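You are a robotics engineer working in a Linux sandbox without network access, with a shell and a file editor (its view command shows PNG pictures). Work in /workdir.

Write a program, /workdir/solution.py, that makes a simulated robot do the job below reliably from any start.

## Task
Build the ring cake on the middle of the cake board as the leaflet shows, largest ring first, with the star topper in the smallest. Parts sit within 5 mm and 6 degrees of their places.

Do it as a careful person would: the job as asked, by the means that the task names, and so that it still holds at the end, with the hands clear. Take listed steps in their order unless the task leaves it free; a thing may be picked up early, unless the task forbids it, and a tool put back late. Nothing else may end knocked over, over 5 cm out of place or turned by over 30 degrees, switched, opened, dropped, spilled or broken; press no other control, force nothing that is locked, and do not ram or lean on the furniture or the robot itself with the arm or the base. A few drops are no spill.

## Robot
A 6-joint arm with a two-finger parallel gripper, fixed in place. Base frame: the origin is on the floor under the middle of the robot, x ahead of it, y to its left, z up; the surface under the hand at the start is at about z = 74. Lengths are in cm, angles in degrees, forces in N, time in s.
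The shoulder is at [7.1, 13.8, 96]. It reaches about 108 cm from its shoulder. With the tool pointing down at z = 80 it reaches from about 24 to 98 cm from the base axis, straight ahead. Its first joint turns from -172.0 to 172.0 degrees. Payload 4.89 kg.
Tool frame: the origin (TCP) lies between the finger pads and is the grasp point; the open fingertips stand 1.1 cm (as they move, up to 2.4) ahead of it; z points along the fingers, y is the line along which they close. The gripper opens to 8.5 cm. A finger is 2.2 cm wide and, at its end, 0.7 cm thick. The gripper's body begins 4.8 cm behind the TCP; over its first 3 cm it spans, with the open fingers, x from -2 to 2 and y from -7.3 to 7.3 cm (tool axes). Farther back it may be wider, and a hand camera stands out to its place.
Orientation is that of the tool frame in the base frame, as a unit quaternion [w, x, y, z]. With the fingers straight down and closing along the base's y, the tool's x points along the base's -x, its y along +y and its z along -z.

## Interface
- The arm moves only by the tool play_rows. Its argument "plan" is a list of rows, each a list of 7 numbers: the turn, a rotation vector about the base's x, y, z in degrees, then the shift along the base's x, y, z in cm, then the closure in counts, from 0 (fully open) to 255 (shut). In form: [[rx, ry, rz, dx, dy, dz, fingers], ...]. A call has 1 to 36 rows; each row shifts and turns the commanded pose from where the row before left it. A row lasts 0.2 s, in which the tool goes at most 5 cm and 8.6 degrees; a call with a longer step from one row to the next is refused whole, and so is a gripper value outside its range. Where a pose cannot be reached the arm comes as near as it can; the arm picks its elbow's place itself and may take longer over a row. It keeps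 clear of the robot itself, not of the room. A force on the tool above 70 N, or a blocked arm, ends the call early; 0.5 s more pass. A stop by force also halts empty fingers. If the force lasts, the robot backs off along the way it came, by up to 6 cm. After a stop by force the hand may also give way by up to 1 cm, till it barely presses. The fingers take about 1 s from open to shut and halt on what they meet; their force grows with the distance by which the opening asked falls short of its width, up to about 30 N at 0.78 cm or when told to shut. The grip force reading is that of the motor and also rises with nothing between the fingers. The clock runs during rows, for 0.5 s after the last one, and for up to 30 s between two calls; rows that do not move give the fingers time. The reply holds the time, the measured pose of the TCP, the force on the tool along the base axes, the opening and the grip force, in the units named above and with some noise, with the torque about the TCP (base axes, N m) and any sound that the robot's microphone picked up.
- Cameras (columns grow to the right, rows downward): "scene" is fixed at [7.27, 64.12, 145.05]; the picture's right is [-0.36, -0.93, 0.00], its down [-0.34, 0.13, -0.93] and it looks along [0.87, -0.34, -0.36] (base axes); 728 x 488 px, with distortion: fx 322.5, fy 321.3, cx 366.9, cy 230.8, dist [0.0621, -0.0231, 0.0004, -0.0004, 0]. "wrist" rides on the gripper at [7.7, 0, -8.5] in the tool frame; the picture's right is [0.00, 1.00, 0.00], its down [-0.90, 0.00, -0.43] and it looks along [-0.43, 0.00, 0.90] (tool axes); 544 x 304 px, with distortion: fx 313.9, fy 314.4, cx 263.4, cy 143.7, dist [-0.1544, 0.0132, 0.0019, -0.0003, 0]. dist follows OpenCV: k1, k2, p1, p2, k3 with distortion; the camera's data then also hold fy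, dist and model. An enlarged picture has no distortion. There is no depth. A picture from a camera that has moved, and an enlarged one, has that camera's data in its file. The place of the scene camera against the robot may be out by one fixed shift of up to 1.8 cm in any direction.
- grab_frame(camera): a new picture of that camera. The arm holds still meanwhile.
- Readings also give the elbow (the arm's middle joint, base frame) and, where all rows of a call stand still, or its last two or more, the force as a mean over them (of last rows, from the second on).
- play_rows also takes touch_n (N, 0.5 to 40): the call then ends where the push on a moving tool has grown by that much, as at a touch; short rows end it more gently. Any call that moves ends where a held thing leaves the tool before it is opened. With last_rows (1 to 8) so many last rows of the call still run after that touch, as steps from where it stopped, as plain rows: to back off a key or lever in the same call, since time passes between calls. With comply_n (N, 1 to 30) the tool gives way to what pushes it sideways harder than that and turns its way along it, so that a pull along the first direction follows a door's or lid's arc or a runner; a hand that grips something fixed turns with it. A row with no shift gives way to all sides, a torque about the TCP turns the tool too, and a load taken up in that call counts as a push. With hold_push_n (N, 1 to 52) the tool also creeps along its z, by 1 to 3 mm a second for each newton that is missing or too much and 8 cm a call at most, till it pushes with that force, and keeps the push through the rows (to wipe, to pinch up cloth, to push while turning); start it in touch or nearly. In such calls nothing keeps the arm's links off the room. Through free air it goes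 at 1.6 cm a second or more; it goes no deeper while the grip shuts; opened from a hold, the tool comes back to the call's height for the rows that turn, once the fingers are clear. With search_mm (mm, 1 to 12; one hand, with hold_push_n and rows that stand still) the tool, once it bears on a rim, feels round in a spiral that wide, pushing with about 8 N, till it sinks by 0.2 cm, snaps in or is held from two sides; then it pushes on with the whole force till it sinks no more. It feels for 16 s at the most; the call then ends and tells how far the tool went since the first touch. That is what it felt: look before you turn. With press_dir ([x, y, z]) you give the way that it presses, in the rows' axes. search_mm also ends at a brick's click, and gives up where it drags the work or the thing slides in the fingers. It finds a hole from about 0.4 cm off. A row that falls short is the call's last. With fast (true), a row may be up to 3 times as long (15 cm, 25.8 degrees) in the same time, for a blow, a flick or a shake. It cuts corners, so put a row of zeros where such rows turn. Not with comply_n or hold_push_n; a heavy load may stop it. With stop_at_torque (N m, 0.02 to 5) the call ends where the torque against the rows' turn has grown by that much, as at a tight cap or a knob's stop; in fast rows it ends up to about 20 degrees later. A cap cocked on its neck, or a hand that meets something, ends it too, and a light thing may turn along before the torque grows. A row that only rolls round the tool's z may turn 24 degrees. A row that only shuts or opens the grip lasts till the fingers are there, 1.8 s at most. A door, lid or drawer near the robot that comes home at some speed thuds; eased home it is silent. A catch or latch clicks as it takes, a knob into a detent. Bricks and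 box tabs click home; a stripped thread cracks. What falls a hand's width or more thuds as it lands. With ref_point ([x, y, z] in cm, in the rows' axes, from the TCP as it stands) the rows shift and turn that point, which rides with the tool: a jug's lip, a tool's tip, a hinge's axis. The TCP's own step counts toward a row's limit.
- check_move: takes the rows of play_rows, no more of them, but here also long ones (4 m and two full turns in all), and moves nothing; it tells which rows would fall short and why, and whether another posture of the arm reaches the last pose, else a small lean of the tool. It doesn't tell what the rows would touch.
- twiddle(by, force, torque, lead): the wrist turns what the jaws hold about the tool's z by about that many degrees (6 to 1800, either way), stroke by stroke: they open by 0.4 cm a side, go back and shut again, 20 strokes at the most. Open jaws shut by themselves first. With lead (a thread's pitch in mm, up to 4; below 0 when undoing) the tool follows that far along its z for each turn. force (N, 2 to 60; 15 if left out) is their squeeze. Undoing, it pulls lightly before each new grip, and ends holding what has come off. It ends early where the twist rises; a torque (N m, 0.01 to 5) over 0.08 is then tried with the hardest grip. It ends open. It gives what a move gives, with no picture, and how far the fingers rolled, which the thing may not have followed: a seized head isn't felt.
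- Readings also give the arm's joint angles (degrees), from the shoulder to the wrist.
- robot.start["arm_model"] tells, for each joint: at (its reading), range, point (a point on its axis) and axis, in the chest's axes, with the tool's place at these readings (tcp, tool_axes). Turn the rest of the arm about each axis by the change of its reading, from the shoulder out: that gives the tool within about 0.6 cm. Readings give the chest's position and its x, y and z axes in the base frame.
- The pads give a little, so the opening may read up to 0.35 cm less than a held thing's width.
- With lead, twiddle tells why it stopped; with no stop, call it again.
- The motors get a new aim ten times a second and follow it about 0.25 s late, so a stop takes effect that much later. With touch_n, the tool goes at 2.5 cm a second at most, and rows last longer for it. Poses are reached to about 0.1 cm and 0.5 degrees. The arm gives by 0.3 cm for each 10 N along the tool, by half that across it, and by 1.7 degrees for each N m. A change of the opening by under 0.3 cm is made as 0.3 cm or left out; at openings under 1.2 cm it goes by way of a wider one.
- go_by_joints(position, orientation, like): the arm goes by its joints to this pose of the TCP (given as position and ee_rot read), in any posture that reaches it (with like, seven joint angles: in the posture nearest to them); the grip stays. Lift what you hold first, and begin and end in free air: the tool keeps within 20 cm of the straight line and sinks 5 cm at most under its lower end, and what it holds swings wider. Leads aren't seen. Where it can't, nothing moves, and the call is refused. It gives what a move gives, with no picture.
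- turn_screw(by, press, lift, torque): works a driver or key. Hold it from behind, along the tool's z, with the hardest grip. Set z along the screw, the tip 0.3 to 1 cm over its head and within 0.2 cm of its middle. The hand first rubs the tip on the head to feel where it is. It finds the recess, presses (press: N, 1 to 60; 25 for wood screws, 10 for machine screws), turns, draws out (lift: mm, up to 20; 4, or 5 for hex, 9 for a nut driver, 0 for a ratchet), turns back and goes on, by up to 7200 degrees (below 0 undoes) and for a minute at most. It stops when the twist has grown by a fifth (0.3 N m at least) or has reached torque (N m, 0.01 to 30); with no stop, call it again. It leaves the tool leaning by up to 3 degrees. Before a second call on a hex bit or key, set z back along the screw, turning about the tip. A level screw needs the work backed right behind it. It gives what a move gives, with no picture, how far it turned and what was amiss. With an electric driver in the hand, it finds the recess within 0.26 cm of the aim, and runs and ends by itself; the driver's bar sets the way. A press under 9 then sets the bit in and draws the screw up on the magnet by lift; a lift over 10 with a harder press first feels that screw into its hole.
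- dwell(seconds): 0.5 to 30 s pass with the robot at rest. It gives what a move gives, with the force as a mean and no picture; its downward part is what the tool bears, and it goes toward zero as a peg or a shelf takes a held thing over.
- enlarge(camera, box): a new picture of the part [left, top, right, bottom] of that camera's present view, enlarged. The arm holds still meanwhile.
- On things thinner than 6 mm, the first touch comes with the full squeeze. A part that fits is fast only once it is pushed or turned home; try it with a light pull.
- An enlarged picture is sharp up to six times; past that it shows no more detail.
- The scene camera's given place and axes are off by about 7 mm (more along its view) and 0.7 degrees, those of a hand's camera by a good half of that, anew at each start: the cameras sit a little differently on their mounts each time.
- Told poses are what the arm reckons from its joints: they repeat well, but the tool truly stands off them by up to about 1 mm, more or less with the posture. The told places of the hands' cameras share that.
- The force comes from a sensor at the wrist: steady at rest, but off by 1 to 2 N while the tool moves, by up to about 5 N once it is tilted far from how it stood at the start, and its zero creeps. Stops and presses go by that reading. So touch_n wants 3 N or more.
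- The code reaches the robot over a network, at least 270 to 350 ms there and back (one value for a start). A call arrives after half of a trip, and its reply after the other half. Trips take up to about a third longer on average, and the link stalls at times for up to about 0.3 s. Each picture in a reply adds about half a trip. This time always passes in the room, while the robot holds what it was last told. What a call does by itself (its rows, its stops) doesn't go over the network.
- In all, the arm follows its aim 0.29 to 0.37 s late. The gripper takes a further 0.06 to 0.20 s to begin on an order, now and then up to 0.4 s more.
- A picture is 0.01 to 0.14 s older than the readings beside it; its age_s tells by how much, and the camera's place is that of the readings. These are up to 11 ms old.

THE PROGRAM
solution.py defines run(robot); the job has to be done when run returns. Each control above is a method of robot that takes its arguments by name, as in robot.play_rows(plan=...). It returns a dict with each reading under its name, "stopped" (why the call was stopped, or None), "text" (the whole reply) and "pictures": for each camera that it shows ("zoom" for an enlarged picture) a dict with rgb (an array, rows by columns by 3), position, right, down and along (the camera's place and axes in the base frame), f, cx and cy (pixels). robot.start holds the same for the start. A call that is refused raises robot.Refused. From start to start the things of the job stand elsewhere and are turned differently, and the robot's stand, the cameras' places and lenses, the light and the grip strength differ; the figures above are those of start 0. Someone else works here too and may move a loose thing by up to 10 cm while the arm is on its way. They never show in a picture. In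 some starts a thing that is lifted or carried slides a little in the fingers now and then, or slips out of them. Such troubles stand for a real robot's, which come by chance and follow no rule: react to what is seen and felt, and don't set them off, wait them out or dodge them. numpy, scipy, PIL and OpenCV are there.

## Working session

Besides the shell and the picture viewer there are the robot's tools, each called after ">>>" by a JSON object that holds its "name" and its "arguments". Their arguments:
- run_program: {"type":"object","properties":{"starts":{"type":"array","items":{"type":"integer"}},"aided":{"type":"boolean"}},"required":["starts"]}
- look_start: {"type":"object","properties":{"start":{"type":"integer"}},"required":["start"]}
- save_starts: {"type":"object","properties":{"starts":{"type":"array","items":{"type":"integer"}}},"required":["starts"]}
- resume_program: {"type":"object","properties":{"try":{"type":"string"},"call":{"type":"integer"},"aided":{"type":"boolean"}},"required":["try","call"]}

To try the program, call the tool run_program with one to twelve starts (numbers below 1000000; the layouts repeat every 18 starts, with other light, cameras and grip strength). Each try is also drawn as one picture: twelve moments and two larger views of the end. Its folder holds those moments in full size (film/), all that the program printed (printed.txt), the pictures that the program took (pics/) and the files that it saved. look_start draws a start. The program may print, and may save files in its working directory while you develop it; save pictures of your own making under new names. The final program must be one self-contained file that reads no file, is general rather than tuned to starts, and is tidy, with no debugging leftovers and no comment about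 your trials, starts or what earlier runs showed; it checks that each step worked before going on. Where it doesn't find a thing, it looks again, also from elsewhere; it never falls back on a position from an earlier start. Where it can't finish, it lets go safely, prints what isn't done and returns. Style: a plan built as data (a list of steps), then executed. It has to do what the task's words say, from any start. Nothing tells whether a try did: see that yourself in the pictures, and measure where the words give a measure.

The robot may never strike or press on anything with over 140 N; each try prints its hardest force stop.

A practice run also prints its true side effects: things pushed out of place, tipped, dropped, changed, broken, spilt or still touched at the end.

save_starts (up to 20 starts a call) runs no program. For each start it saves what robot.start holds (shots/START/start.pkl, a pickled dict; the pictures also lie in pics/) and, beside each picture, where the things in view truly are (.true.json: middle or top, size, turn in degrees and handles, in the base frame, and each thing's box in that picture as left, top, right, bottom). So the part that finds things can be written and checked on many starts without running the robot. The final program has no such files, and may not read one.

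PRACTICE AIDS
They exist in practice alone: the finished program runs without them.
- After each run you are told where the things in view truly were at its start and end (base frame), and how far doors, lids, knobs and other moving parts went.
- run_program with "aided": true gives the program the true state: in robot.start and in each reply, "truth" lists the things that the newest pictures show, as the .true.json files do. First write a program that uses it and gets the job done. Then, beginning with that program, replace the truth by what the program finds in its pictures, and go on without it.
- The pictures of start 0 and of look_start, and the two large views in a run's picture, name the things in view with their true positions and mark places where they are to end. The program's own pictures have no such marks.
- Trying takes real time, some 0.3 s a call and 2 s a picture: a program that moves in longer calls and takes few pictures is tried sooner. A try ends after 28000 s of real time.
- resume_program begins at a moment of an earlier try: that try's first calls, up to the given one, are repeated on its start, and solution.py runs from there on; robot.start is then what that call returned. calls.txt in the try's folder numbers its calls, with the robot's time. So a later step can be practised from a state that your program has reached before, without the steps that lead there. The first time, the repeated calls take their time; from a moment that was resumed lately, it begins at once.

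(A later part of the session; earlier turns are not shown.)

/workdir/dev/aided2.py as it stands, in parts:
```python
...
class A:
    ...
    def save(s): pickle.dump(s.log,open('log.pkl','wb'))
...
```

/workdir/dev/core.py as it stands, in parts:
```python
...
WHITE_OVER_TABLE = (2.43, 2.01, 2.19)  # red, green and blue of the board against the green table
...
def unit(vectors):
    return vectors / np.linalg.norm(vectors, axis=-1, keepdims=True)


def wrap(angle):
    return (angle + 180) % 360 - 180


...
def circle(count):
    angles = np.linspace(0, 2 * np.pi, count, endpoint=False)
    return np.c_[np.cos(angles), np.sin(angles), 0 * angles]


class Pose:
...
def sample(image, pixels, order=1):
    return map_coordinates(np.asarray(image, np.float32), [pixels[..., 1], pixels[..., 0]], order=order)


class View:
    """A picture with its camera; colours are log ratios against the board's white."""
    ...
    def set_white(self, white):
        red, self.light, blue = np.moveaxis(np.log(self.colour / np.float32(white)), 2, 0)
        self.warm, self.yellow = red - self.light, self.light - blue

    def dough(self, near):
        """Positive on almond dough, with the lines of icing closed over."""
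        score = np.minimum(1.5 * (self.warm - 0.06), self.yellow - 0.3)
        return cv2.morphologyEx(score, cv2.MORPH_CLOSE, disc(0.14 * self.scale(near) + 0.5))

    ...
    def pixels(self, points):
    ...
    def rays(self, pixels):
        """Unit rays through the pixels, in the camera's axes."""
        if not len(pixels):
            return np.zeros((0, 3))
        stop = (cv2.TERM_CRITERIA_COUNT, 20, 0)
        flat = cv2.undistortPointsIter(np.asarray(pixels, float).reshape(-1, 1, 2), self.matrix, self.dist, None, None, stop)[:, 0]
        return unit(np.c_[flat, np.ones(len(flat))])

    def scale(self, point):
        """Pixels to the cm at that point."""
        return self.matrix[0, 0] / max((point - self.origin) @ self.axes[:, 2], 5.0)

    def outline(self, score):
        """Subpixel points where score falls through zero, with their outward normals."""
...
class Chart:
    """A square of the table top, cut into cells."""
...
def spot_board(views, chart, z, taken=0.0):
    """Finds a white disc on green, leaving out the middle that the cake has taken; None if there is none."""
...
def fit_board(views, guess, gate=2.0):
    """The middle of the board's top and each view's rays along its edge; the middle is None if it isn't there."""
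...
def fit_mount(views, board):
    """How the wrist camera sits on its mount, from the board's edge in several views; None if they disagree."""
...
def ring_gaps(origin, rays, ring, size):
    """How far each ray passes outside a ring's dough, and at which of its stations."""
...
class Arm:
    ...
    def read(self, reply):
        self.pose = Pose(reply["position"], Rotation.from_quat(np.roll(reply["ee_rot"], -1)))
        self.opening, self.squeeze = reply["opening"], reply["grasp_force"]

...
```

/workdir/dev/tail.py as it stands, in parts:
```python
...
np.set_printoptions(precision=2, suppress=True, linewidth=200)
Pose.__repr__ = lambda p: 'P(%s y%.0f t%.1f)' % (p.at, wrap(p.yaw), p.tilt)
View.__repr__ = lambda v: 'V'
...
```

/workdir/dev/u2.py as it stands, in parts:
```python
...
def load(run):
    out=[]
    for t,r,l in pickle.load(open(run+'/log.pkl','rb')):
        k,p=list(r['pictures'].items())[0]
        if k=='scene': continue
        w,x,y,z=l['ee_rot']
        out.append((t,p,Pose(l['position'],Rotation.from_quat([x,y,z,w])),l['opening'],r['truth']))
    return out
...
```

```bash
cd /workdir; grep -n "" runs/011_start1/log.txt | sed -n '1,400p' | awk 'NR>75' | cut -c1-210 | head -120
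```

```text
76: 81   179   fit_ring [2, P([ 77.08 -33.8   74.84] y-0 t0.1), 0.8] -> (P([ 77.07 -33.8   74.85] y-0 t0.4), 0.8333333333333334) 
77: 82   183      truth 2 [77.2, -33.8, 74.7] yaw 92.0 tilt 0
78: 82   183   pinch [1.88, 7.0, np.float64(41.52)] -> None (1.82, 8.1)
79: 82   183   > lift [2, P([0.09 4.3  1.94] y-30 t0.2), 2.5]
80: 83   185        truth 2 [77.1, -33.8, 77.2] yaw 92.0 tilt 0
81: 84   185   fit_ring [2, P([ 77.07 -33.79  77.32] y-0 t0.2)] -> (P([ 77.21 -33.84  77.39] y-0 t0.4), 0.8333333333333334) 
82: 84   185 take_ring [2] -> False 
83: 84   185 choose [2.8200000000000003, 2] -> P([ 87.93 -21.8   80.94] y-30 t0.4) 
84: 85   190    truth 2 [90.1, -18.0, 80.2] yaw 92.0 tilt 1
85: 86   190 locate_board [] -> True [ 90.14 -18.11  75.3 ]
86: 86   190 centre_over [] -> 1.294882767887188 
87: 87   194    truth 2 [90.1, -18.1, 78.9] yaw 92.0 tilt 0
88: 87   194 lower [np.float64(1.294882767887188)] -> 0.024882767887191903 
89: 87   194 > release []
90: 90   199 > inspect_ring [2, P([ 90.19 -18.14  79.07] y-0 t0.1)]
91: 95   211   locate_board [] -> True [ 90.14 -18.07  75.3 ]
92: 95   211   fit_ring [2, P([ 90.19 -18.14  79.05] y0 t0.0), 0.8] -> (P([ 90.24 -18.16  79.05] y0 t0.1), 1.0) 
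93: 95   211   fit_ring [2, P([ 90.19 -18.14  79.07] y-0 t0.1), 0.8] -> (P([ 90.24 -18.17  79.06] y-0 t1.1), 1.0) 
94: 95   211 > take_ring [3]
95: 95   211   choose [3.58, 3] -> P([82.54  2.12 76.77] y-0 t0.0) 
96: 98   217   fit_ring [3, P([82.54 -1.53 74.85] y0 t0.0), 0.8] -> (P([82.52 -1.54 74.83] y-0 t0.2), 0.9) 
97: 98   217   fit_ring [3, P([82.54 -1.53 74.83] y-0 t0.0), 0.8] -> (P([82.53 -1.55 74.79] y0 t0.7), 0.9) 
98: 98   217   > reach_in [P([82.52  2.11 76.77] y-0 t0.2)]
99:100   222   fit_ring [3, P([82.52 -1.54 74.85] y0 t0.0), 0.8] -> (P([82.49 -1.53 74.84] y0 t0.1), 0.8666666666666667) 
100:100   222   fit_ring [3, P([82.52 -1.54 74.83] y-0 t0.2), 0.8] -> (P([82.5  -1.56 74.81] y0 t0.8), 0.8666666666666667) 
101:101   226      truth 3 [82.4, -1.6, 74.7] yaw 97.0 tilt 0
102:101   226   pinch [1.88, 6.0, np.float64(41.52)] -> None (1.82, 5.6)
103:101   226   > lift [3, P([ 0.1  -3.65  1.93] y0 t0.3), 2.5]
104:102   228        truth 3 [82.4, -1.6, 77.2] yaw 97.0 tilt 0
105:103   228   fit_ring [3, P([82.47 -1.62 77.33] y0 t0.1)] -> (P([82.48 -1.62 77.43] y0 t0.7), 0.7333333333333333) 
106:103   228 take_ring [3] -> False 
107:103   228 choose [2.8200000000000003, 3] -> P([ 90.19 -14.42  82.36] y0 t0.9) 
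108:104   233    truth 3 [90.0, -18.0, 81.7] yaw 97.0 tilt 0
109:105   233 locate_board [] -> True [ 90.16 -18.09  75.3 ]
110:106   234    truth 3 [90.1, -18.1, 81.6] yaw 97.0 tilt 0
111:106   234 centre_over [] -> 1.2837458435885907 
112:107   238    truth 3 [90.2, -18.1, 80.4] yaw 97.0 tilt 0
113:107   238 lower [np.float64(1.2837458435885907)] -> 0.06374584358859181 
114:107   238 > release []
115:110   243 > inspect_ring [3, P([ 90.19 -18.09  80.61] y0 t0.6)]
116:115   255   locate_board [] -> True [ 90.15 -18.1   75.3 ]
117:115   255   fit_ring [3, P([ 90.19 -18.09  80.55] y0 t0.0), 0.8] -> (P([ 90.29 -18.16  80.56] y0 t0.1), 1.0) 
118:115   255   fit_ring [3, P([ 90.19 -18.09  80.61] y0 t0.6), 0.8] -> (P([ 90.3  -18.15  80.57] y0 t1.0), 1.0) 
119:115   255 > take_ring [4]
120:115   255   choose [3.2, 4] -> P([ 76.   -17.19  76.77] y-15 t0.1) 
121:118   262   fit_ring [4, P([ 75.22 -20.08  74.85] y0 t0.0), 0.8] -> (P([ 75.19 -20.12  74.84] y0 t0.1), 0.8666666666666667) 
122:118   262   fit_ring [4, P([ 75.22 -20.08  74.83] y-0 t0.1), 0.8] -> (P([ 75.2  -20.14  74.8 ] y0 t0.7), 0.8666666666666667) 
123:118   262   > reach_in [P([ 75.96 -17.22  76.78] y-15 t0.1)]
124:120   266   fit_ring [4, P([ 75.19 -20.12  74.85] y0 t0.0), 0.8] -> (P([ 75.2  -20.1   74.84] y0 t0.1), 0.8666666666666667) 
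125:120   266   fit_ring [4, P([ 75.19 -20.12  74.84] y0 t0.1), 0.8] -> (P([ 75.19 -20.1   74.86] y0 t0.6), 0.8666666666666667) 
126:121   270   pinch [1.9, 6.0, np.float64(41.52)] -> None (1.92, 8.7)
127:121   270   > lift [4, P([-0.07 -3.    1.92] y-15 t0.2), 2.5]
128:122   272        truth 4 [75.2, -20.0, 77.2] yaw 97.0 tilt 0
129:123   272   fit_ring [4, P([ 75.27 -20.13  77.33] y0 t0.1)] -> (P([ 75.29 -20.06  77.35] y0 t1.3), 0.8333333333333334) 
130:123   272 take_ring [4] -> False 
131:123   272 choose [2.92, 4] -> P([ 90.8  -15.28  84.  ] y-15 t1.3) 
132:124   277    truth 4 [90.0, -18.0, 83.2] yaw 97.0 tilt 1
133:125   277 locate_board [] -> True [ 90.15 -18.08  75.3 ]
134:125   277 centre_over [] -> 1.2891781090532533 
135:126   282    truth 4 [90.0, -18.0, 81.9] yaw 97.0 tilt 0
136:126   282 lower [np.float64(1.2891781090532533)] -> -0.020821890946749022 
137:126   282 > release []
138:129   287 > inspect_ring [4, P([ 90.12 -18.07  82.03] y0 t0.4)]
139:134   299   locate_board [] -> True [ 90.16 -18.08  75.3 ]
140:134   299   fit_ring [4, P([ 90.12 -18.07  82.05] y0 t0.0), 0.8] -> (P([ 90.13 -18.1   82.06] y0 t0.1), 1.0) 
141:134   299   fit_ring [4, P([ 90.12 -18.07  82.03] y0 t0.4), 0.8] -> (P([ 90.14 -18.09  82.08] y0 t1.6), 1.0) 
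142:134   299 > take_ring [5]
143:134   299   choose [8.12, 5] -> P([87.56 12.76 76.16] y60 t0.1) 
144:137   304   fit_ring [5, P([87.56 12.76 74.85] y0 t0.0), 0.8] -> (P([87.5  12.77 74.85] y-0 t0.0), 1.0) 
145:137   304   fit_ring [5, P([87.56 12.76 74.85] y0 t0.1), 0.8] -> (P([87.5  12.77 74.84] y-0 t0.2), 1.0) 
146:137   304   > reach_in [P([87.5  12.77 76.16] y60 t0.0)]
147:139   309   fit_ring [5, P([87.5  12.77 74.85] y0 t0.0), 0.8] -> (P([87.47 12.75 74.85] y-0 t0.0), 1.0) 
148:139   309   fit_ring [5, P([87.5  12.77 74.85] y-0 t0.0), 0.8] -> (P([87.47 12.75 74.86] y-0 t0.3), 1.0) 
149:140   313      truth 5 [87.5, 12.8, 74.8] yaw 7.0 tilt 0
150:140   313   pinch [6.42, 5.0, np.float64(41.52)] -> None (6.37, 6.9)
151:140   313   > lift [5, P([ 0.11 -0.    1.33] y60 t0.3), 2.5]
152:141   315        truth 5 [87.4, 12.8, 77.2] yaw 7.0 tilt 0
153:142   315   fit_ring [5, P([87.47 12.71 77.32] y-0 t0.0)] -> (P([87.51 12.64 77.35] y-0 t0.6), 1.0) 
154:142   315 take_ring [5] -> False 
155:142   315 choose [7.37, 5] -> P([ 90.26 -17.95  84.85] y30 t0.5) 
156:143   318 !! stopped in row 11: the held thing left the tool; the commanded pose is now the measured one thud []
157:143   318    truth 5 [87.7, 12.7, 74.7] yaw 11.0 tilt 0
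158:143   318 > let_go []
159:146   324 > survey []
160:158   343   locate_board [25] -> True [ 90.16 -18.11  75.3 ]
161:158   343   fit_ring [5, P([87.91 12.64 74.85] y0 t0.0), 0.8] -> (P([87.93 12.66 74.83] y0 t0.3), 1.0) 
162:158   343   fit_ring [5, P([87.91 12.64 74.85] y0 t0.0), 0.8] -> (P([88.01 12.69 74.76] y0 t4.2), 1.0) 
163:158   343   fit_ring [6, P([71.16 -7.86 74.85] y0 t0.0), 0.8] -> (P([71.07 -7.74 74.85] y0 t0.1), 1.0) 
164:158   343   fit_ring [6, P([71.16 -7.86 74.85] y0 t0.0), 0.8] -> (P([71.1  -7.72 74.86] y0 t5.4), 1.0) 
165:158   343 survey [] -> None [ 90.16 -18.11  75.3 ] -0.1 {0: P([ 90.26 -18.    76.09] y0 t0.1), 1: P([ 90.19 -18.12  77.54] y-0 t0.0), 2: P([ 90.24 -18.16  79.05] y0 t0.1), 3: P([ 90.29 -18.16  80.56] y0 t0.
166:158   343 > take_ring [5]
167:158   343   choose [8.12, 5] -> P([87.94 12.67 76.14] y60 t0.3) 
168:161   352   fit_ring [5, P([87.93 12.66 74.85] y0 t0.0), 0.8] -> (P([87.9  12.68 74.82] y0 t0.1), 1.0) 
169:161   352   fit_ring [5, P([87.93 12.66 74.83] y0 t0.3), 0.8] -> (P([88.   12.82 74.5 ] y0 t2.4), 1.0) 
170:161   352   > reach_in [P([87.91 12.68 76.13] y60 t0.1)]
171:163   357   fit_ring [5, P([87.9  12.68 74.85] y0 t0.0), 0.8] -> (P([87.88 12.68 74.82] y0 t0.1), 1.0) 
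172:163   357   fit_ring [5, P([87.9  12.68 74.82] y0 t0.1), 0.8] -> (P([87.97 12.81 74.6 ] y0 t1.6), 1.0) 
173:164   361      truth 5 [87.9, 12.6, 74.8] yaw 11.0 tilt 0
174:166   366   !! stopped in row 6: the held thing left the tool; the commanded pose is now the measured one None []
175:166   366   MISHAP in pinch: stopped in row 6: the held thing left the tool; the commanded pose is now the measured one
176:166   366 > let_go []
177:167   368      truth 5 [87.9, 12.6, 74.7] yaw 12.0 tilt 0
178:170   375 > survey []
179:182   395   locate_board [25] -> True [ 90.16 -18.1   75.3 ]
180:182   395   fit_ring [5, P([87.91 12.65 74.85] y0 t0.0), 0.8] -> (P([87.97 12.68 74.84] y0 t0.2), 0.7) 
181:182   395   fit_ring [5, P([87.91 12.65 74.85] y0 t0.0), 0.8] -> (P([88.12 12.62 74.81] y-0 t6.4), 0.9666666666666667) 
182:182   395   fit_ring [6, P([70.91 -7.85 74.85] y0 t0.0), 0.8] -> (P([71.07 -7.73 74.85] y0 t0.1), 1.0) 
183:182   395   fit_ring [6, P([70.91 -7.85 74.85] y0 t0.0), 0.8] -> (P([71.11 -7.7  74.85] y0 t5.8), 1.0) 
184:182   395 survey [] -> None [ 90.16 -18.1   75.3 ] -0.1 {0: P([ 90.26 -18.    76.09] y0 t0.1), 1: P([ 90.19 -18.12  77.54] y-0 t0.0), 2: P([ 90.24 -18.16  79.05] y0 t0.1), 3: P([ 90.29 -18.16  80.56] y0 t0.
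185:182   395 > take_ring [5]
186:182   395   choose [8.12, 5] -> P([88.27 12.61 76.12] y75 t6.4) 
187:185   404   fit_ring [5, P([88.12 12.62 74.85] y0 t0.0), 0.8] -> (P([87.97 12.64 74.82] y-0 t0.2), 0.8666666666666667) 
188:185   404   fit_ring [5, P([88.12 12.62 74.81] y-0 t6.4), 0.8] -> (P([87.99 12.85 74.38] y-0 t4.3), 1.0) 
189:185   404   > reach_in [P([87.91 12.8  75.69] y75 t4.3)]
190:187   409   fit_ring [5, P([87.99 12.85 74.85] y0 t0.0), 0.8] -> (P([87.97 12.64 74.81] y-0 t0.2), 0.9666666666666667) 
191:187   409   fit_ring [5, P([87.99 12.85 74.38] y-0 t4.3), 0.8] -> (P([88.01 12.88 74.43] y-0 t3.8), 1.0) 
192:187   409   MISHAP in take_ring: the ring is not where it was
193:187   409 > let_go []
194:190   418 > survey []
195:202   438   locate_board [25] -> True [ 90.17 -18.1   75.3 ]
```

```bash
cd /workdir; grep -n -B8 -A22 "MISHAP" runs/011_start10/log.txt | cut -c1-200; ls runs runs/011_start1 | head -40
```

```text
146-137   300   choose [8.12, 5] -> P([ 51.79 -36.01  76.04] y-75 t0.1) 
147-140   306   fit_ring [5, P([ 51.79 -36.01  74.72] y0 t0.0), 0.8] -> (P([ 51.77 -36.01  74.71] y-0 t0.1), 1.0) 
148-140   306   fit_ring [5, P([ 51.79 -36.01  74.73] y-0 t0.1), 0.8] -> (P([ 51.77 -36.02  74.7 ] y-0 t0.7), 1.0) 
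149-140   306   > reach_in [P([ 51.77 -36.01  76.02] y-75 t0.1)]
150-142   311   fit_ring [5, P([ 51.77 -36.01  74.72] y0 t0.0), 0.8] -> (P([ 51.75 -35.97  74.7 ] y-0 t0.1), 1.0) 
151-142   311   fit_ring [5, P([ 51.77 -36.01  74.71] y-0 t0.1), 0.8] -> (P([ 51.74 -35.99  74.69] y0 t0.8), 1.0) 
152-143   315   !! stopped in row 10: the held thing left the tool; the commanded pose is now the measured one None []
153-143   315      truth 5 [51.8, -36.0, 74.7] yaw -76.0 tilt 0
154:143   315   MISHAP in pinch: stopped in row 10: the held thing left the tool; the commanded pose is now the measured one
155-143   315 > let_go []
156-147   324 > survey []
157-159   342   locate_board [25] -> True [ 40.31 -65.72  75.17]
158-159   342   fit_ring [5, P([ 51.81 -35.97  74.72] y0 t0.0), 0.8] -> (P([ 51.77 -35.88  74.75] y0 t0.1), 0.9333333333333333) 
159-159   342   fit_ring [5, P([ 51.81 -35.97  74.72] y0 t0.0), 0.8] -> (P([ 51.73 -35.9   75.11] y0 t7.4), 0.9333333333333333) 
160-159   342   fit_ring [6, P([ 34.56 -50.72  74.72] y0 t0.0), 0.8] -> (P([ 34.68 -50.79  74.75] y0 t0.1), 0.9666666666666667) 
161-159   342   fit_ring [6, P([ 34.56 -50.72  74.72] y0 t0.0), 0.8] -> (P([ 34.62 -50.8   74.95] y-0 t7.9), 1.0) 
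162-159   342 survey [] -> None [ 40.31 -65.72  75.17] -44.9 {0: P([ 40.41 -65.71  75.95] y0 t0.0), 1: P([ 40.4  -65.84  77.41] y-0 t0.0), 2: P([ 40.42 -65.82  78.9 ] y0 t0.0), 3: P([ 40.4  -65.66  80
163-159   342 > take_ring [5]
164-159   342   choose [8.12, 5] -> P([ 51.77 -35.88  76.06] y-45 t0.1) 
165-162   350   fit_ring [5, P([ 51.77 -35.88  74.72] y0 t0.0), 0.8] -> (P([ 51.8  -36.01  74.7 ] y-0 t0.1), 1.0) 
166-162   350   fit_ring [5, P([ 51.77 -35.88  74.75] y0 t0.1), 0.8] -> (P([ 51.83 -36.04  74.66] y-0 t0.8), 1.0) 
167-162   350   > reach_in [P([ 51.8  -36.01  76.02] y-45 t0.1)]
168-164   355   fit_ring [5, P([ 51.8  -36.01  74.72] y0 t0.0), 0.8] -> (P([ 51.78 -36.    74.7 ] y-0 t0.2), 1.0) 
169-164   355   fit_ring [5, P([ 51.8  -36.01  74.7 ] y-0 t0.1), 0.8] -> (P([ 51.81 -36.05  74.65] y-0 t1.2), 1.0) 
170-165   359      truth 5 [51.7, -36.1, 74.8] yaw -76.0 tilt 0
171-165   359   pinch [6.42, 5.0, np.float64(39.6)] -> None (6.45, 6.5)
172-165   359   > lift [5, P([0.01 0.   1.31] y-45 t0.1), 2.5]
173-166   361        truth 5 [51.6, -36.0, 77.2] yaw -76.0 tilt 0
174-167   361   fit_ring [5, P([ 51.67 -36.05  77.15] y-0 t0.2)] -> (P([ 51.66 -35.99  77.22] y-0 t0.9), 1.0) 
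175-167   361 take_ring [5] -> False 
176-167   361 choose [7.45, 5] -> P([ 40.3  -65.78  84.66] y-45 t0.7) 
runs:
002_start1
003_start5
004_start5
005_start5
006_start0
006_start10
006_start14
006_start16
006_start6
006_start9
007_start14
008_start14
009_start14
010_start14
011_start0
011_start1
011_start10
011_start14

runs/011_start1:
calls.pkl
calls.txt
film
film.png
log.txt
pics
printed.txt
solution.py
```

```bash
cd /workdir; sed -n '196,330p' runs/011_start1/log.txt | grep -v "fit_ring\|locate_board" | cut -c1-170; python - <<'E'
import pickle
for r,idx in (('011_start1',range(163,167)),('011_start10',range(142,144))):
    s,c=pickle.load(open(f'runs/{r}/calls.pkl','rb'))
    for i in idx:
        n,k,rep=c[i]
        print(r,i+1,n,[round(x[6],1) for x in k.get('plan',[])],rep.get('opening'),rep.get('grasp_force'),rep.get('ft_force'),rep.get('stopped'))
E
```

```text
202   438 survey [] -> None [ 90.17 -18.1   75.3 ] -0.1 {0: P([ 90.26 -18.    76.09] y0 t0.1), 1: P([ 90.19 -18.12  77.54] y-0 t0.0), 2: P([ 90.24 -18.16  79.05] y0 t0.1)
202   438 > take_ring [5]
202   438   choose [8.12, 5] -> P([88.2  12.67 76.25] y60 t6.9) 
205   446   > reach_in [P([88.01 12.73 75.53] y60 t5.7)]
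206   452     MISHAP in reach_in: a finger touched something on its way down
206   452 > let_go []
209   461 > survey []
221   482 survey [] -> None [ 90.17 -18.11  75.3 ] -0.1 {0: P([ 90.26 -18.    76.09] y0 t0.1), 1: P([ 90.19 -18.12  77.54] y-0 t0.0), 2: P([ 90.24 -18.16  79.05] y0 t0.1)
221   482 > take_ring [5]
221   482   choose [8.12, 5] -> P([88.17 12.65 76.28] y90 t6.8) 
224   491   > reach_in [P([87.95 12.65 76.13] y90 t0.2)]
229   505      truth 5 [87.8, 12.6, 74.7] yaw 13.0 tilt 0
230   507      truth 5 [87.9, 12.6, 74.7] yaw 14.0 tilt 0
230   507   pinch [6.42, 5.0, np.float64(41.52)] -> None (6.02, 4.1)
230   507   > lift [5, P([0.01 0.   1.64] y90 t6.2), 2.5]
231   509     !! stopped in row 4: the held thing left the tool; the commanded pose is now the measured one None []
231   509        truth 5 [87.6, 12.5, 74.7] yaw 16.0 tilt 0
231   509     MISHAP in lift: stopped in row 4: the held thing left the tool; the commanded pose is now the measured one
231   509 > let_go []
234   517 > survey []
246   540 survey [] -> None [ 90.16 -18.11  75.3 ] -0.1 {0: P([ 90.26 -18.    76.09] y0 t0.1), 1: P([ 90.19 -18.12  77.54] y-0 t0.0), 2: P([ 90.24 -18.16  79.05] y0 t0.1)
246   540 > take_ring [5]
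246   540   choose [8.12, 5] -> P([88.05 12.46 76.14] y90 t7.5) 
249   549   > reach_in [P([87.7  12.47 76.13] y90 t0.2)]
252   557      truth 5 [87.5, 12.5, 74.7] yaw 16.0 tilt 0
254   563      truth 5 [87.4, 12.5, 74.7] yaw 16.0 tilt 0
255   566      truth 5 [87.4, 12.5, 74.8] yaw 16.0 tilt 0
255   566   MISHAP in pinch: the fingers found nothing to hold
255   566 > let_go []
256   568      truth 5 [87.4, 12.5, 74.7] yaw 16.0 tilt 0
011_start1 164 play_rows [23.6, 23.6, 34.4, 34.4, 45.2, 45.2, 55.9, 55.9, 66.7, 66.7] 6.37 0.9 [-0.4, 0.3, 0.7] None
011_start1 165 play_rows [51.1, 51.1, 61.9, 61.9, 72.7, 72.7] 6.14 3.7 [-0.2, 0.2, 1.5] None
011_start1 166 play_rows [52.1, 52.1, 62.8, 62.8, 73.6, 73.6] 6.11 2.7 [-0.5, 0.4, 0.9] stopped in row 6: the held thing left the tool; the commanded pose is now the measured one
011_start1 167 play_rows [42.5, 42.5] 7.07 0.1 [-0.4, 0.5, 0.6] None
011_start10 143 play_rows [23.8, 23.8, 34.6, 34.6, 45.3, 45.3, 56.1, 56.1, 66.9, 66.9] 6.47 4.6 [0.1, 0.4, 1.1] stopped in row 10: the held thing left the tool; the commanded pose is now the measured one
011_start10 144 play_rows [31.7, 31.7] 7.49 0.1 [0.4, 0.2, 0.1] None
```

```bash
cd /workdir; cat runs/011_start1/printed.txt | cut -c1-600; ls runs/011_start1/pics | wc -l; python - <<'E'
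import pickle, numpy as np
from PIL import Image
s,c=pickle.load(open('runs/011_start1/calls.pkl','rb'))
ims=[]
for i in (137,139,142,161,163,185,187,205,224,249):
    n,k,rep=c[i-1]
    p=rep['pictures'].get('wrist')
    print(i,n,p is not None,[ (t['size']) for t in rep.get('truth',[]) if t['name']=='almond ring' and max(t['size'])<7.2 and max(t['size'])>5.8])
    if p is not None: ims.append(np.asarray(p['rgb']))
W=np.vstack([np.hstack(ims[i:i+2]) for i in range(0,len(ims)-1,2)])
Image.fromarray(W).save('/tmp/a.png')
E
```

```text
Could not stack ring 6: the fingers found nothing to hold. Not done: stack ring 6; stack ring 7; set the star topper; take the hand away.
takes 11 ['pinch[6.42]@166:stopped in row 6: the held thing left th', 'take_ring[5]@187:the ring is not where it was', 'reach_in@206:a finger touched something on its way do', 'lift[5]@231:stopped in row 4: the held thing left th', 'pinch[6.42]@255:the fingers found nothing to hold'] 531s
174
137 grab_frame True [[6.7, 6.7, 1.5]]
139 grab_frame True [[6.7, 6.7, 1.5]]
142 grab_frame True [[6.7, 6.7, 1.5]]
161 grab_frame True [[6.7, 6.7, 1.5]]
163 grab_frame True [[6.7, 6.7, 1.5]]
185 grab_frame True [[6.7, 6.7, 1.5]]
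187 grab_frame True [[6.7, 6.7, 1.5]]
205 grab_frame True [[6.7, 6.7, 1.5]]
224 grab_frame True [[6.7, 6.7, 1.5]]
249 grab_frame True [[6.7, 6.7, 1.5]]
```

View /tmp/a.png

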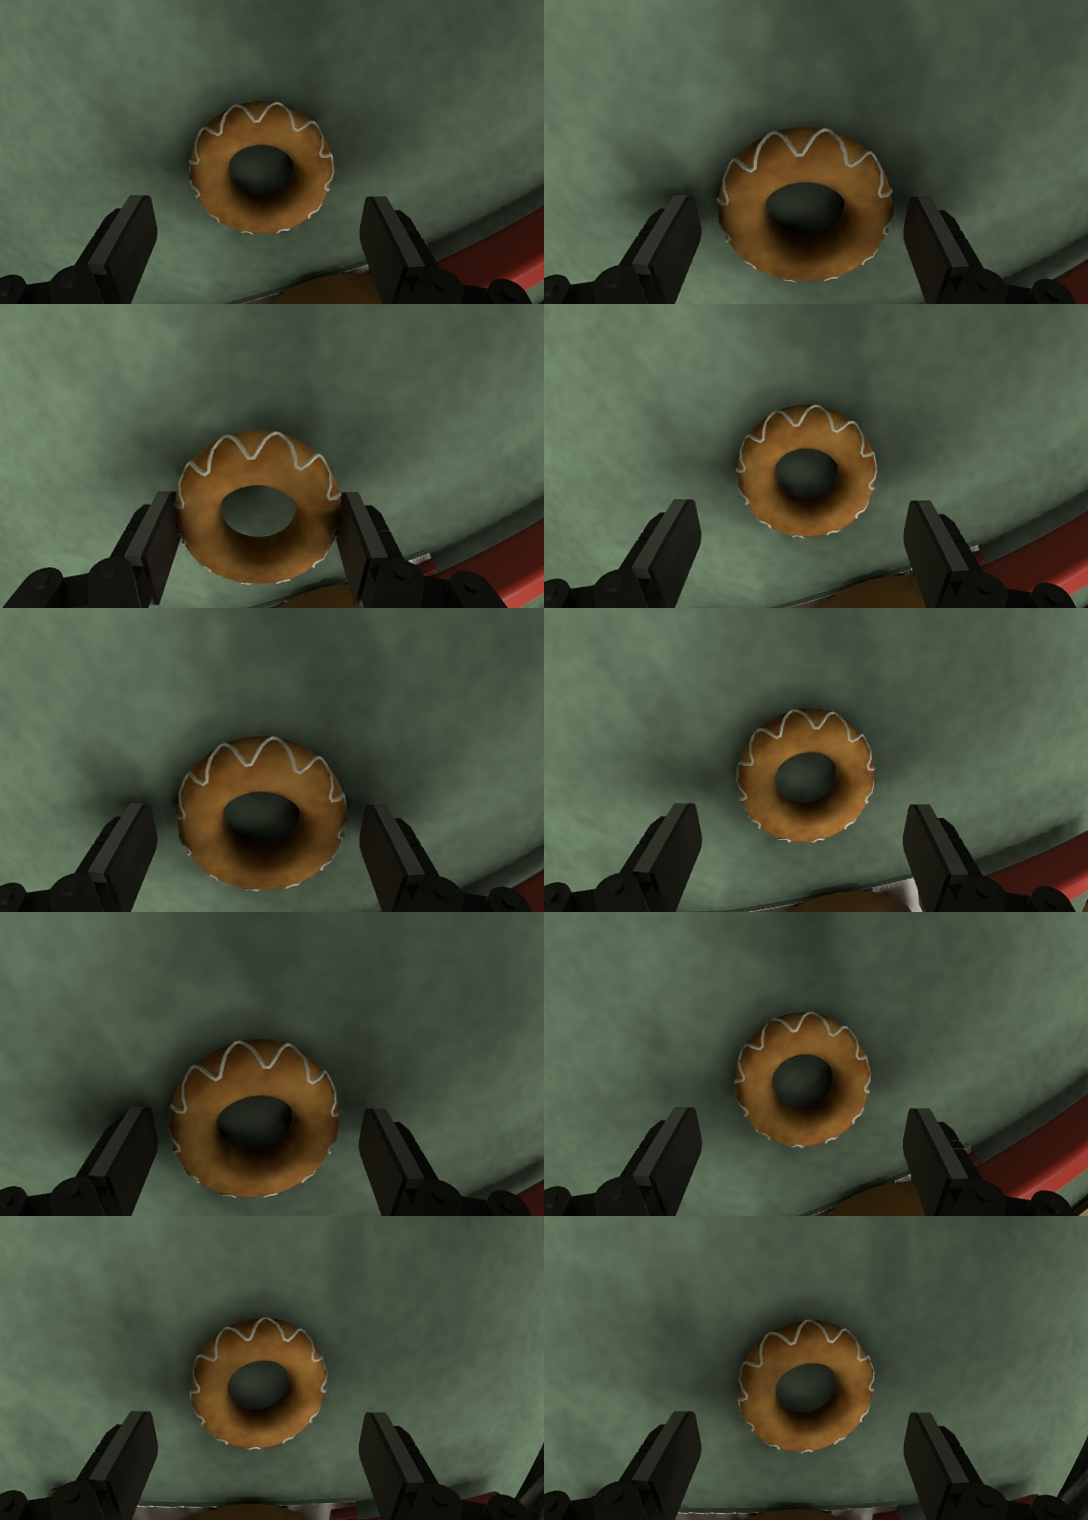

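```bash
cd /workdir; cat dev/u2.py | head -30; cat > dev/round.py <<'E'
import sys, pickle; sys.path.insert(0,'/workdir/dev')
from core import *
np.set_printoptions(precision=2,suppress=True,linewidth=200)
DS=[13.2,11.9,10.6,9.3,8.0,6.7,5.4]
def pose(r): return Pose(r['position'],Rotation.from_quat(np.roll(r['ee_rot'],-1)))
def roundness(views,size,ring):
    edges=[]
    for v in views:
        p,n=v.outline(v.dough(ring.at)); rays=v.rays(p)@v.axes.T; out=v.rays(p+0.1*v.scale(ring.at)*n)@v.axes.T
        edges.append((v,rays,out))
    def gaps(q,v,rays):
        A=np.eye(3); A[:2,:2]+=np.array([[q[2]+q[3],q[4]],[q[4],q[2]-q[3]]]); c=ring.at+np.r_[q[:2],0]
        return ring_gaps(A@(v.origin-c),unit(rays@A),Pose(),size)[0]-q[5]
    q=np.zeros(6)
    for reach in (0.5,0.25,0.15):
        ch=[(v,r[(abs(gaps(q,v,r))<reach)&(gaps(q,v,o)-gaps(q,v,r)>0.06)][::2]) for v,r,o in edges]
        if sum(len(r) for _,r in ch)<30: return None
        q=least_squares(lambda q:np.r_[np.concatenate([gaps(q,*e) for e in ch]),q[5]*3],q,loss='cauchy',f_scale=0.05).x
    return 100*2*np.hypot(q[3],q[4]), -100*q[2]
for run in sys.argv[1:]:
    s,c=pickle.load(open(f'runs/{run}/calls.pkl','rb'))
    log=open(f'runs/{run}/log.txt').read().split('\n')
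    l=[x for x in log if 'calibrate [] ->' in x][0]
    mount=np.array(l.split('] [')[1].split(']')[0].split(),float)
    white=None
    for i,(n,k,r) in enumerate(c):
        if n!='grab_frame' or 'wrist' not in r['pictures']: continue
        v=View(r['pictures']['wrist'],pose(r),r['opening'],mount)
        tr={int(np.argmin([abs(d-max(t['size'])) for d in DS])):t for t in r['truth'] if t['name']=='almond ring'}
        if white is None:
            b=np.array([t for t in r['truth'] if 'board' in t['name']][0]['centre'])+[0,0,.6]
            a=v.pixels(b+10*circle(90)); a=a[sample(v.clear,a,0)>0]
            white=np.median([sample(p,a) for p in np.moveaxis(v.colour,2,0)],axis=1)*WHITE_OVER_TABLE
        v.set_white(white)
        near=[(np.linalg.norm(np.array(t['centre'])-v.tool.at),k) for k,t in tr.items()]
        if not near: continue
        d,k=min(near)
        if d<9.5:
            res=roundness([v],k,Pose(tr[k]['centre']))
            if res: print(run,i+1,'ring',k,'z %.1f d %.1f grip %.1f open %.2f oval %.1f%% scale %.1f%%'%(tr[k]['centre'][2],d,r['grasp_force'],r['opening'],*res))
E
python dev/round.py 011_start14 011_start1 | awk '{print}' | head -90
```

```text
import sys,pickle,json,glob,time; sys.path.insert(0,'dev')
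from core import *
np.set_printoptions(precision=2,suppress=True,linewidth=200)
DS=[13.2,11.9,10.6,9.3,8.0,6.7,5.4]
def load(run):
    out=[]
    for t,r,l in pickle.load(open(run+'/log.pkl','rb')):
        k,p=list(r['pictures'].items())[0]
        if k=='scene': continue
        w,x,y,z=l['ee_rot']
        out.append((t,p,Pose(l['position'],Rotation.from_quat([x,y,z,w])),l['opening'],r['truth']))
    return out
ims=[]
for run in ['runs/006_start%d'%s for s in (0,10,14,16,6,9)]:
    L=load(run); t0=time.time()
    b=[t for t in L[0][4] if t['name']=='cake board'][0]; B=np.r_[b['centre'][:2],75.2]
    V=[View(p,tool,op) for t,p,tool,op,T in L if t=='survey']
    m=spot_board(V[:1],Chart(B+3,20),75.2); px=V[0].pixels(m+4*circle(30)); white=np.median([sample(V[0].colour[...,i],px) for i in range(3)],1)
    px=V[0].pixels(m+10*circle(60)); tb=np.median([sample(V[0].colour[...,i],px) for i in range(3)],1); print(np.log(white/tb))
    for v in V: v.set_white(white)
    m,_=fit_board(V[:1],m); mount=fit_mount(V,m); m,_=fit_board(V,m); print(run,white,mount,m-B,round(time.time()-t0,1))
    ch=Chart(m,52); R=spot_rings(V,ch,74.75,range(7)); tru={}
    for l in L[:6]:
        for t in l[4]: tru[DS.index(t['size'][0]) if t['name']=='almond ring' else t['name']]=t
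    for k in sorted(R):
        f,cov=fit_ring(V,k,R[k],[1,1,.1,2,2]); 0 and print('  ',k,R[k].at-tru[k]['centre'],f.at-tru[k]['centre'],round(f.tilt,1),round(cov,2)); R[k]=f
    tp=spot_topper(V,ch,74); print('  topper',tp.at-tru['star topper']['centre'],'front',table_front(V,ch,74,bearing(m-[6,0,0])),round(time.time()-t0,1))
    H=clutter_heights(V,ch,74,[R[k].apply(ring_cloud(k)) for k in R]+[m+BOARD_CLOUD,tp.apply(TOPPER_CLOUD)]); print(round(time.time()-t0,1))
    ims.append(cv2.applyColorMap(np.clip(np.sqrt(H-74)*50,0,255).astype(np.uint8)[::-1,::-1],cv2.COLORMAP_JET))
    Z=[(View(p,tool,op,mount,white),T) for t,p,tool,op,T in L if t=='topperz']; T=[t for t in Z[1][1] if t['name']=='star topper'][0]Traceback (most recent call last):
  File "/workdir/dev/round.py", line 23, in <module>
    l=[x for x in log if 'calibrate [] ->' in x][0]
      ~~~~~~~~~~~~~~~~~~~~~~~~~~~~~~~~~~~~~~~~~~^^^
IndexError: list index out of range
```

```bash
cd /workdir; head -24 runs/011_start14/log.txt | cut -c1-200
```

```text
  2     5 locate_board [] -> True [71.43 -7.25 75.2 ]
  4     8 locate_board [] -> True [71.52 -7.23 75.2 ]
 22    53 locate_board [] -> True [71.17 -7.38 75.12]
 34    72 locate_board [25] -> True [71.18 -7.39 75.12]
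 34    72 fit_ring [5, P([52.68 17.36 74.67] y0 t0.0), 0.8] -> (P([52.67 17.31 74.69] y0 t0.1), 1.0) 
 34    72 fit_ring [5, P([52.68 17.36 74.67] y0 t0.0), 0.8] -> (P([52.68 17.29 74.82] y0 t5.0), 1.0) 
 34    72 fit_ring [4, P([ 54.43 -10.89  74.67] y0 t0.0), 0.8] -> (P([ 54.45 -11.01  74.7 ] y-0 t0.1), 1.0) 
 34    72 fit_ring [4, P([ 54.43 -10.89  74.67] y0 t0.0), 0.8] -> (P([ 54.44 -11.    74.76] y-0 t1.2), 1.0) 
 34    72 fit_ring [2, P([ 57.93 -25.39  74.67] y0 t0.0), 0.8] -> (P([ 58.01 -25.48  74.69] y-0 t0.1), 1.0) 
 34    72 fit_ring [2, P([ 57.93 -25.39  74.67] y0 t0.0), 0.8] -> (P([ 58.   -25.47  74.73] y-0 t0.6), 1.0) 
 34    72 fit_ring [3, P([57.93  8.61 74.67] y0 t0.0), 0.8] -> (P([57.99  8.55 74.68] y0 t0.1), 1.0) 
 34    72 fit_ring [3, P([57.93  8.61 74.67] y0 t0.0), 0.8] -> (P([57.99  8.51 74.77] y-0 t1.3), 1.0) 
 34    72 fit_ring [6, P([52.93 -1.14 74.67] y0 t0.0), 0.8] -> (P([53.1  -1.2  74.69] y0 t0.1), 1.0) 
 34    72 fit_ring [6, P([52.93 -1.14 74.67] y0 t0.0), 0.8] -> (P([53.08 -1.2  74.78] y-0 t7.0), 1.0) 
 34    72 fit_ring [0, P([75.43 11.61 74.67] y0 t0.0), 0.8] -> (P([75.37 11.71 74.69] y0 t0.1), 1.0) 
 34    72 fit_ring [0, P([75.43 11.61 74.67] y0 t0.0), 0.8] -> (P([75.34 11.7  74.74] y-0 t0.3), 1.0) 
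 34    72 fit_ring [1, P([ 73.43 -26.39  74.67] y0 t0.0), 0.8] -> (P([ 73.53 -26.53  74.68] y-0 t0.2), 1.0) 
 34    72 fit_ring [1, P([ 73.43 -26.39  74.67] y0 t0.0), 0.8] -> (P([ 73.5  -26.53  74.75] y-0 t0.6), 1.0) 
 34    72 > take_ring [0]
 34    72   choose [3.55, 0] -> P([73.92 17.12 76.63] y15 t0.1) 
 37    83   fit_ring [0, P([75.37 11.71 74.67] y0 t0.0), 0.8] -> (P([75.36 11.68 74.67] y0 t0.1), 0.9333333333333333) 
 37    83   fit_ring [0, P([75.37 11.71 74.69] y0 t0.1), 0.8] -> (P([75.36 11.68 74.67] y0 t0.3), 0.9333333333333333) 
 37    83   > reach_in [P([73.91 17.09 76.61] y15 t0.1)]
 39    88   fit_ring [0, P([75.36 11.68 74.67] y0 t0.0), 0.8] -> (P([75.36 11.7  74.66] y0 t0.0), 0.8333333333333334) 
```

```bash
cd /workdir; cat > dev/ld.py <<'E'
import sys, pickle; sys.path.insert(0,'/workdir/dev')
from core import *
np.set_printoptions(precision=2,suppress=True,linewidth=200)
Pose.__repr__ = lambda p: 'P(%s y%.0f t%.1f)' % (p.at, wrap(p.yaw), p.tilt)
DS=[13.2,11.9,10.6,9.3,8.0,6.7,5.4]
def pose(r): return Pose(r['position'],Rotation.from_quat(np.roll(r['ee_rot'],-1)))
def truth(r): return {(int(np.argmin([abs(d-max(t['size'])) for d in DS])) if t['name']=='almond ring' else t['name']):t for t in r.get('truth') or []}
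class Log:
    def __init__(s,run):
        s.start,s.calls=pickle.load(open(f'/workdir/runs/{run}/calls.pkl','rb'))
        s.frames=[i+1 for i,(n,k,r) in enumerate(s.calls) if n=='grab_frame' and 'wrist' in r['pictures']]
        s.mount,s.white=np.zeros(6),(1,1,.91)
        v=s.view(s.frames[0]); m=spot_board([v],Chart(v.tool.at,30),75.2)
        a=v.pixels(m+10*circle(90)); a=a[sample(v.clear,a,0)>0]
        s.white=np.median([sample(p,a) for p in np.moveaxis(v.colour,2,0)],axis=1)*WHITE_OVER_TABLE
        V=[s.view(i) for i in s.frames[2:7]]; s.mount=fit_mount(V,fit_board(V,m)[0]); s.board=fit_board(V,m)[0]
    def view(s,i):
        r=s.calls[i-1][2]; return View(list(r['pictures'].values())[-1],pose(r),r['opening'],s.mount,s.white)
    def reply(s,i): return s.calls[i-1][2]
E
python - <<'E'
import re
s=open('/workdir/dev/round.py').read()
a=s.index('def roundness'); b=s.index('for run in')
open('/workdir/dev/round.py','w').write('from ld import *\n'+s[a:b]+'''for run in sys.argv[1:]:
    L=Log(run)
    for i in L.frames:
        r=L.reply(i); v=L.view(i); tr={k:t for k,t in truth(r).items() if isinstance(k,int)}
        near=[(np.linalg.norm(np.array(t['centre'])-v.tool.at),k) for k,t in tr.items()]
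        if not near: continue
        d,k=min(near)
        if d<9.5:
            res=roundness([v],k,Pose(tr[k]['centre']))
            if res: print(i,'ring',k,'z %.1f d %.1f grip %.1f open %.2f oval %.1f scale %.1f'%(tr[k]['centre'][2],d,r['grasp_force'],r['opening'],*res))
''')
E
cd dev; python round.py 011_start14 > /tmp/r14 & python round.py 011_start1 > /tmp/r1;  python round.py 011_start0 > /tmp/r0; wait; paste /tmp/r14 /tmp/r1 /tmp/r0 | sed 's/grip/g/g; s/open/o/g; s/ring/r/g; s/scale/s/g' | column -t -s$'\t'
```

```text
Traceback (most recent call last):
  File "/workdir/dev/round.py", line 17, in <module>
    L=Log(run)
  File "/workdir/dev/ld.py", line 13, in __init__
    v=s.view(s.frames[0]); m=spot_board([v],Chart(v.tool.at,30),75.2)
  File "/workdir/dev/ld.py", line 18, in view
    r=s.calls[i-1][2]; return View(list(r['pictures'].values())[-1],pose(r),r['opening'],s.mount,s.white)
                                                                    ~~~~^^^
  File "/workdir/dev/ld.py", line 6, in pose
    def pose(r): return Pose(r['position'],Rotation.from_quat(np.roll(r['ee_rot'],-1)))
                             ~^^^^^^^^^^^^
KeyError: 'position'
Traceback (most recent call last):
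  File "/workdir/dev/round.py", line 17, in <module>
    L=Log(run)
  File "/workdir/dev/ld.py", line 13, in __init__
    v=s.view(s.frames[0]); m=spot_board([v],Chart(v.tool.at,30),75.2)
  File "/workdir/dev/ld.py", line 18, in view
    r=s.calls[i-1][2]; return View(list(r['pictures'].values())[-1],pose(r),r['opening'],s.mount,s.white)
                                                                    ~~~~^^^
  File "/workdir/dev/ld.py", line 6, in pose
    def pose(r): return Pose(r['position'],Rotation.from_quat(np.roll(r['ee_rot'],-1)))
                             ~^^^^^^^^^^^^
KeyError: 'position'
Traceback (most recent call last):
  File "/workdir/dev/round.py", line 17, in <module>
    L=Log(run)
  File "/workdir/dev/ld.py", line 13, in __init__
    v=s.view(s.frames[0]); m=spot_board([v],Chart(v.tool.at,30),75.2)
  File "/workdir/dev/ld.py", line 18, in view
    r=s.calls[i-1][2]; return View(list(r['pictures'].values())[-1],pose(r),r['opening'],s.mount,s.white)
                                                                    ~~~~^^^
  File "/workdir/dev/ld.py", line 6, in pose
    def pose(r): return Pose(r['position'],Rotation.from_quat(np.roll(r['ee_rot'],-1)))
                             ~^^^^^^^^^^^^
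KeyError: 'position'
bash: column: command not found
```

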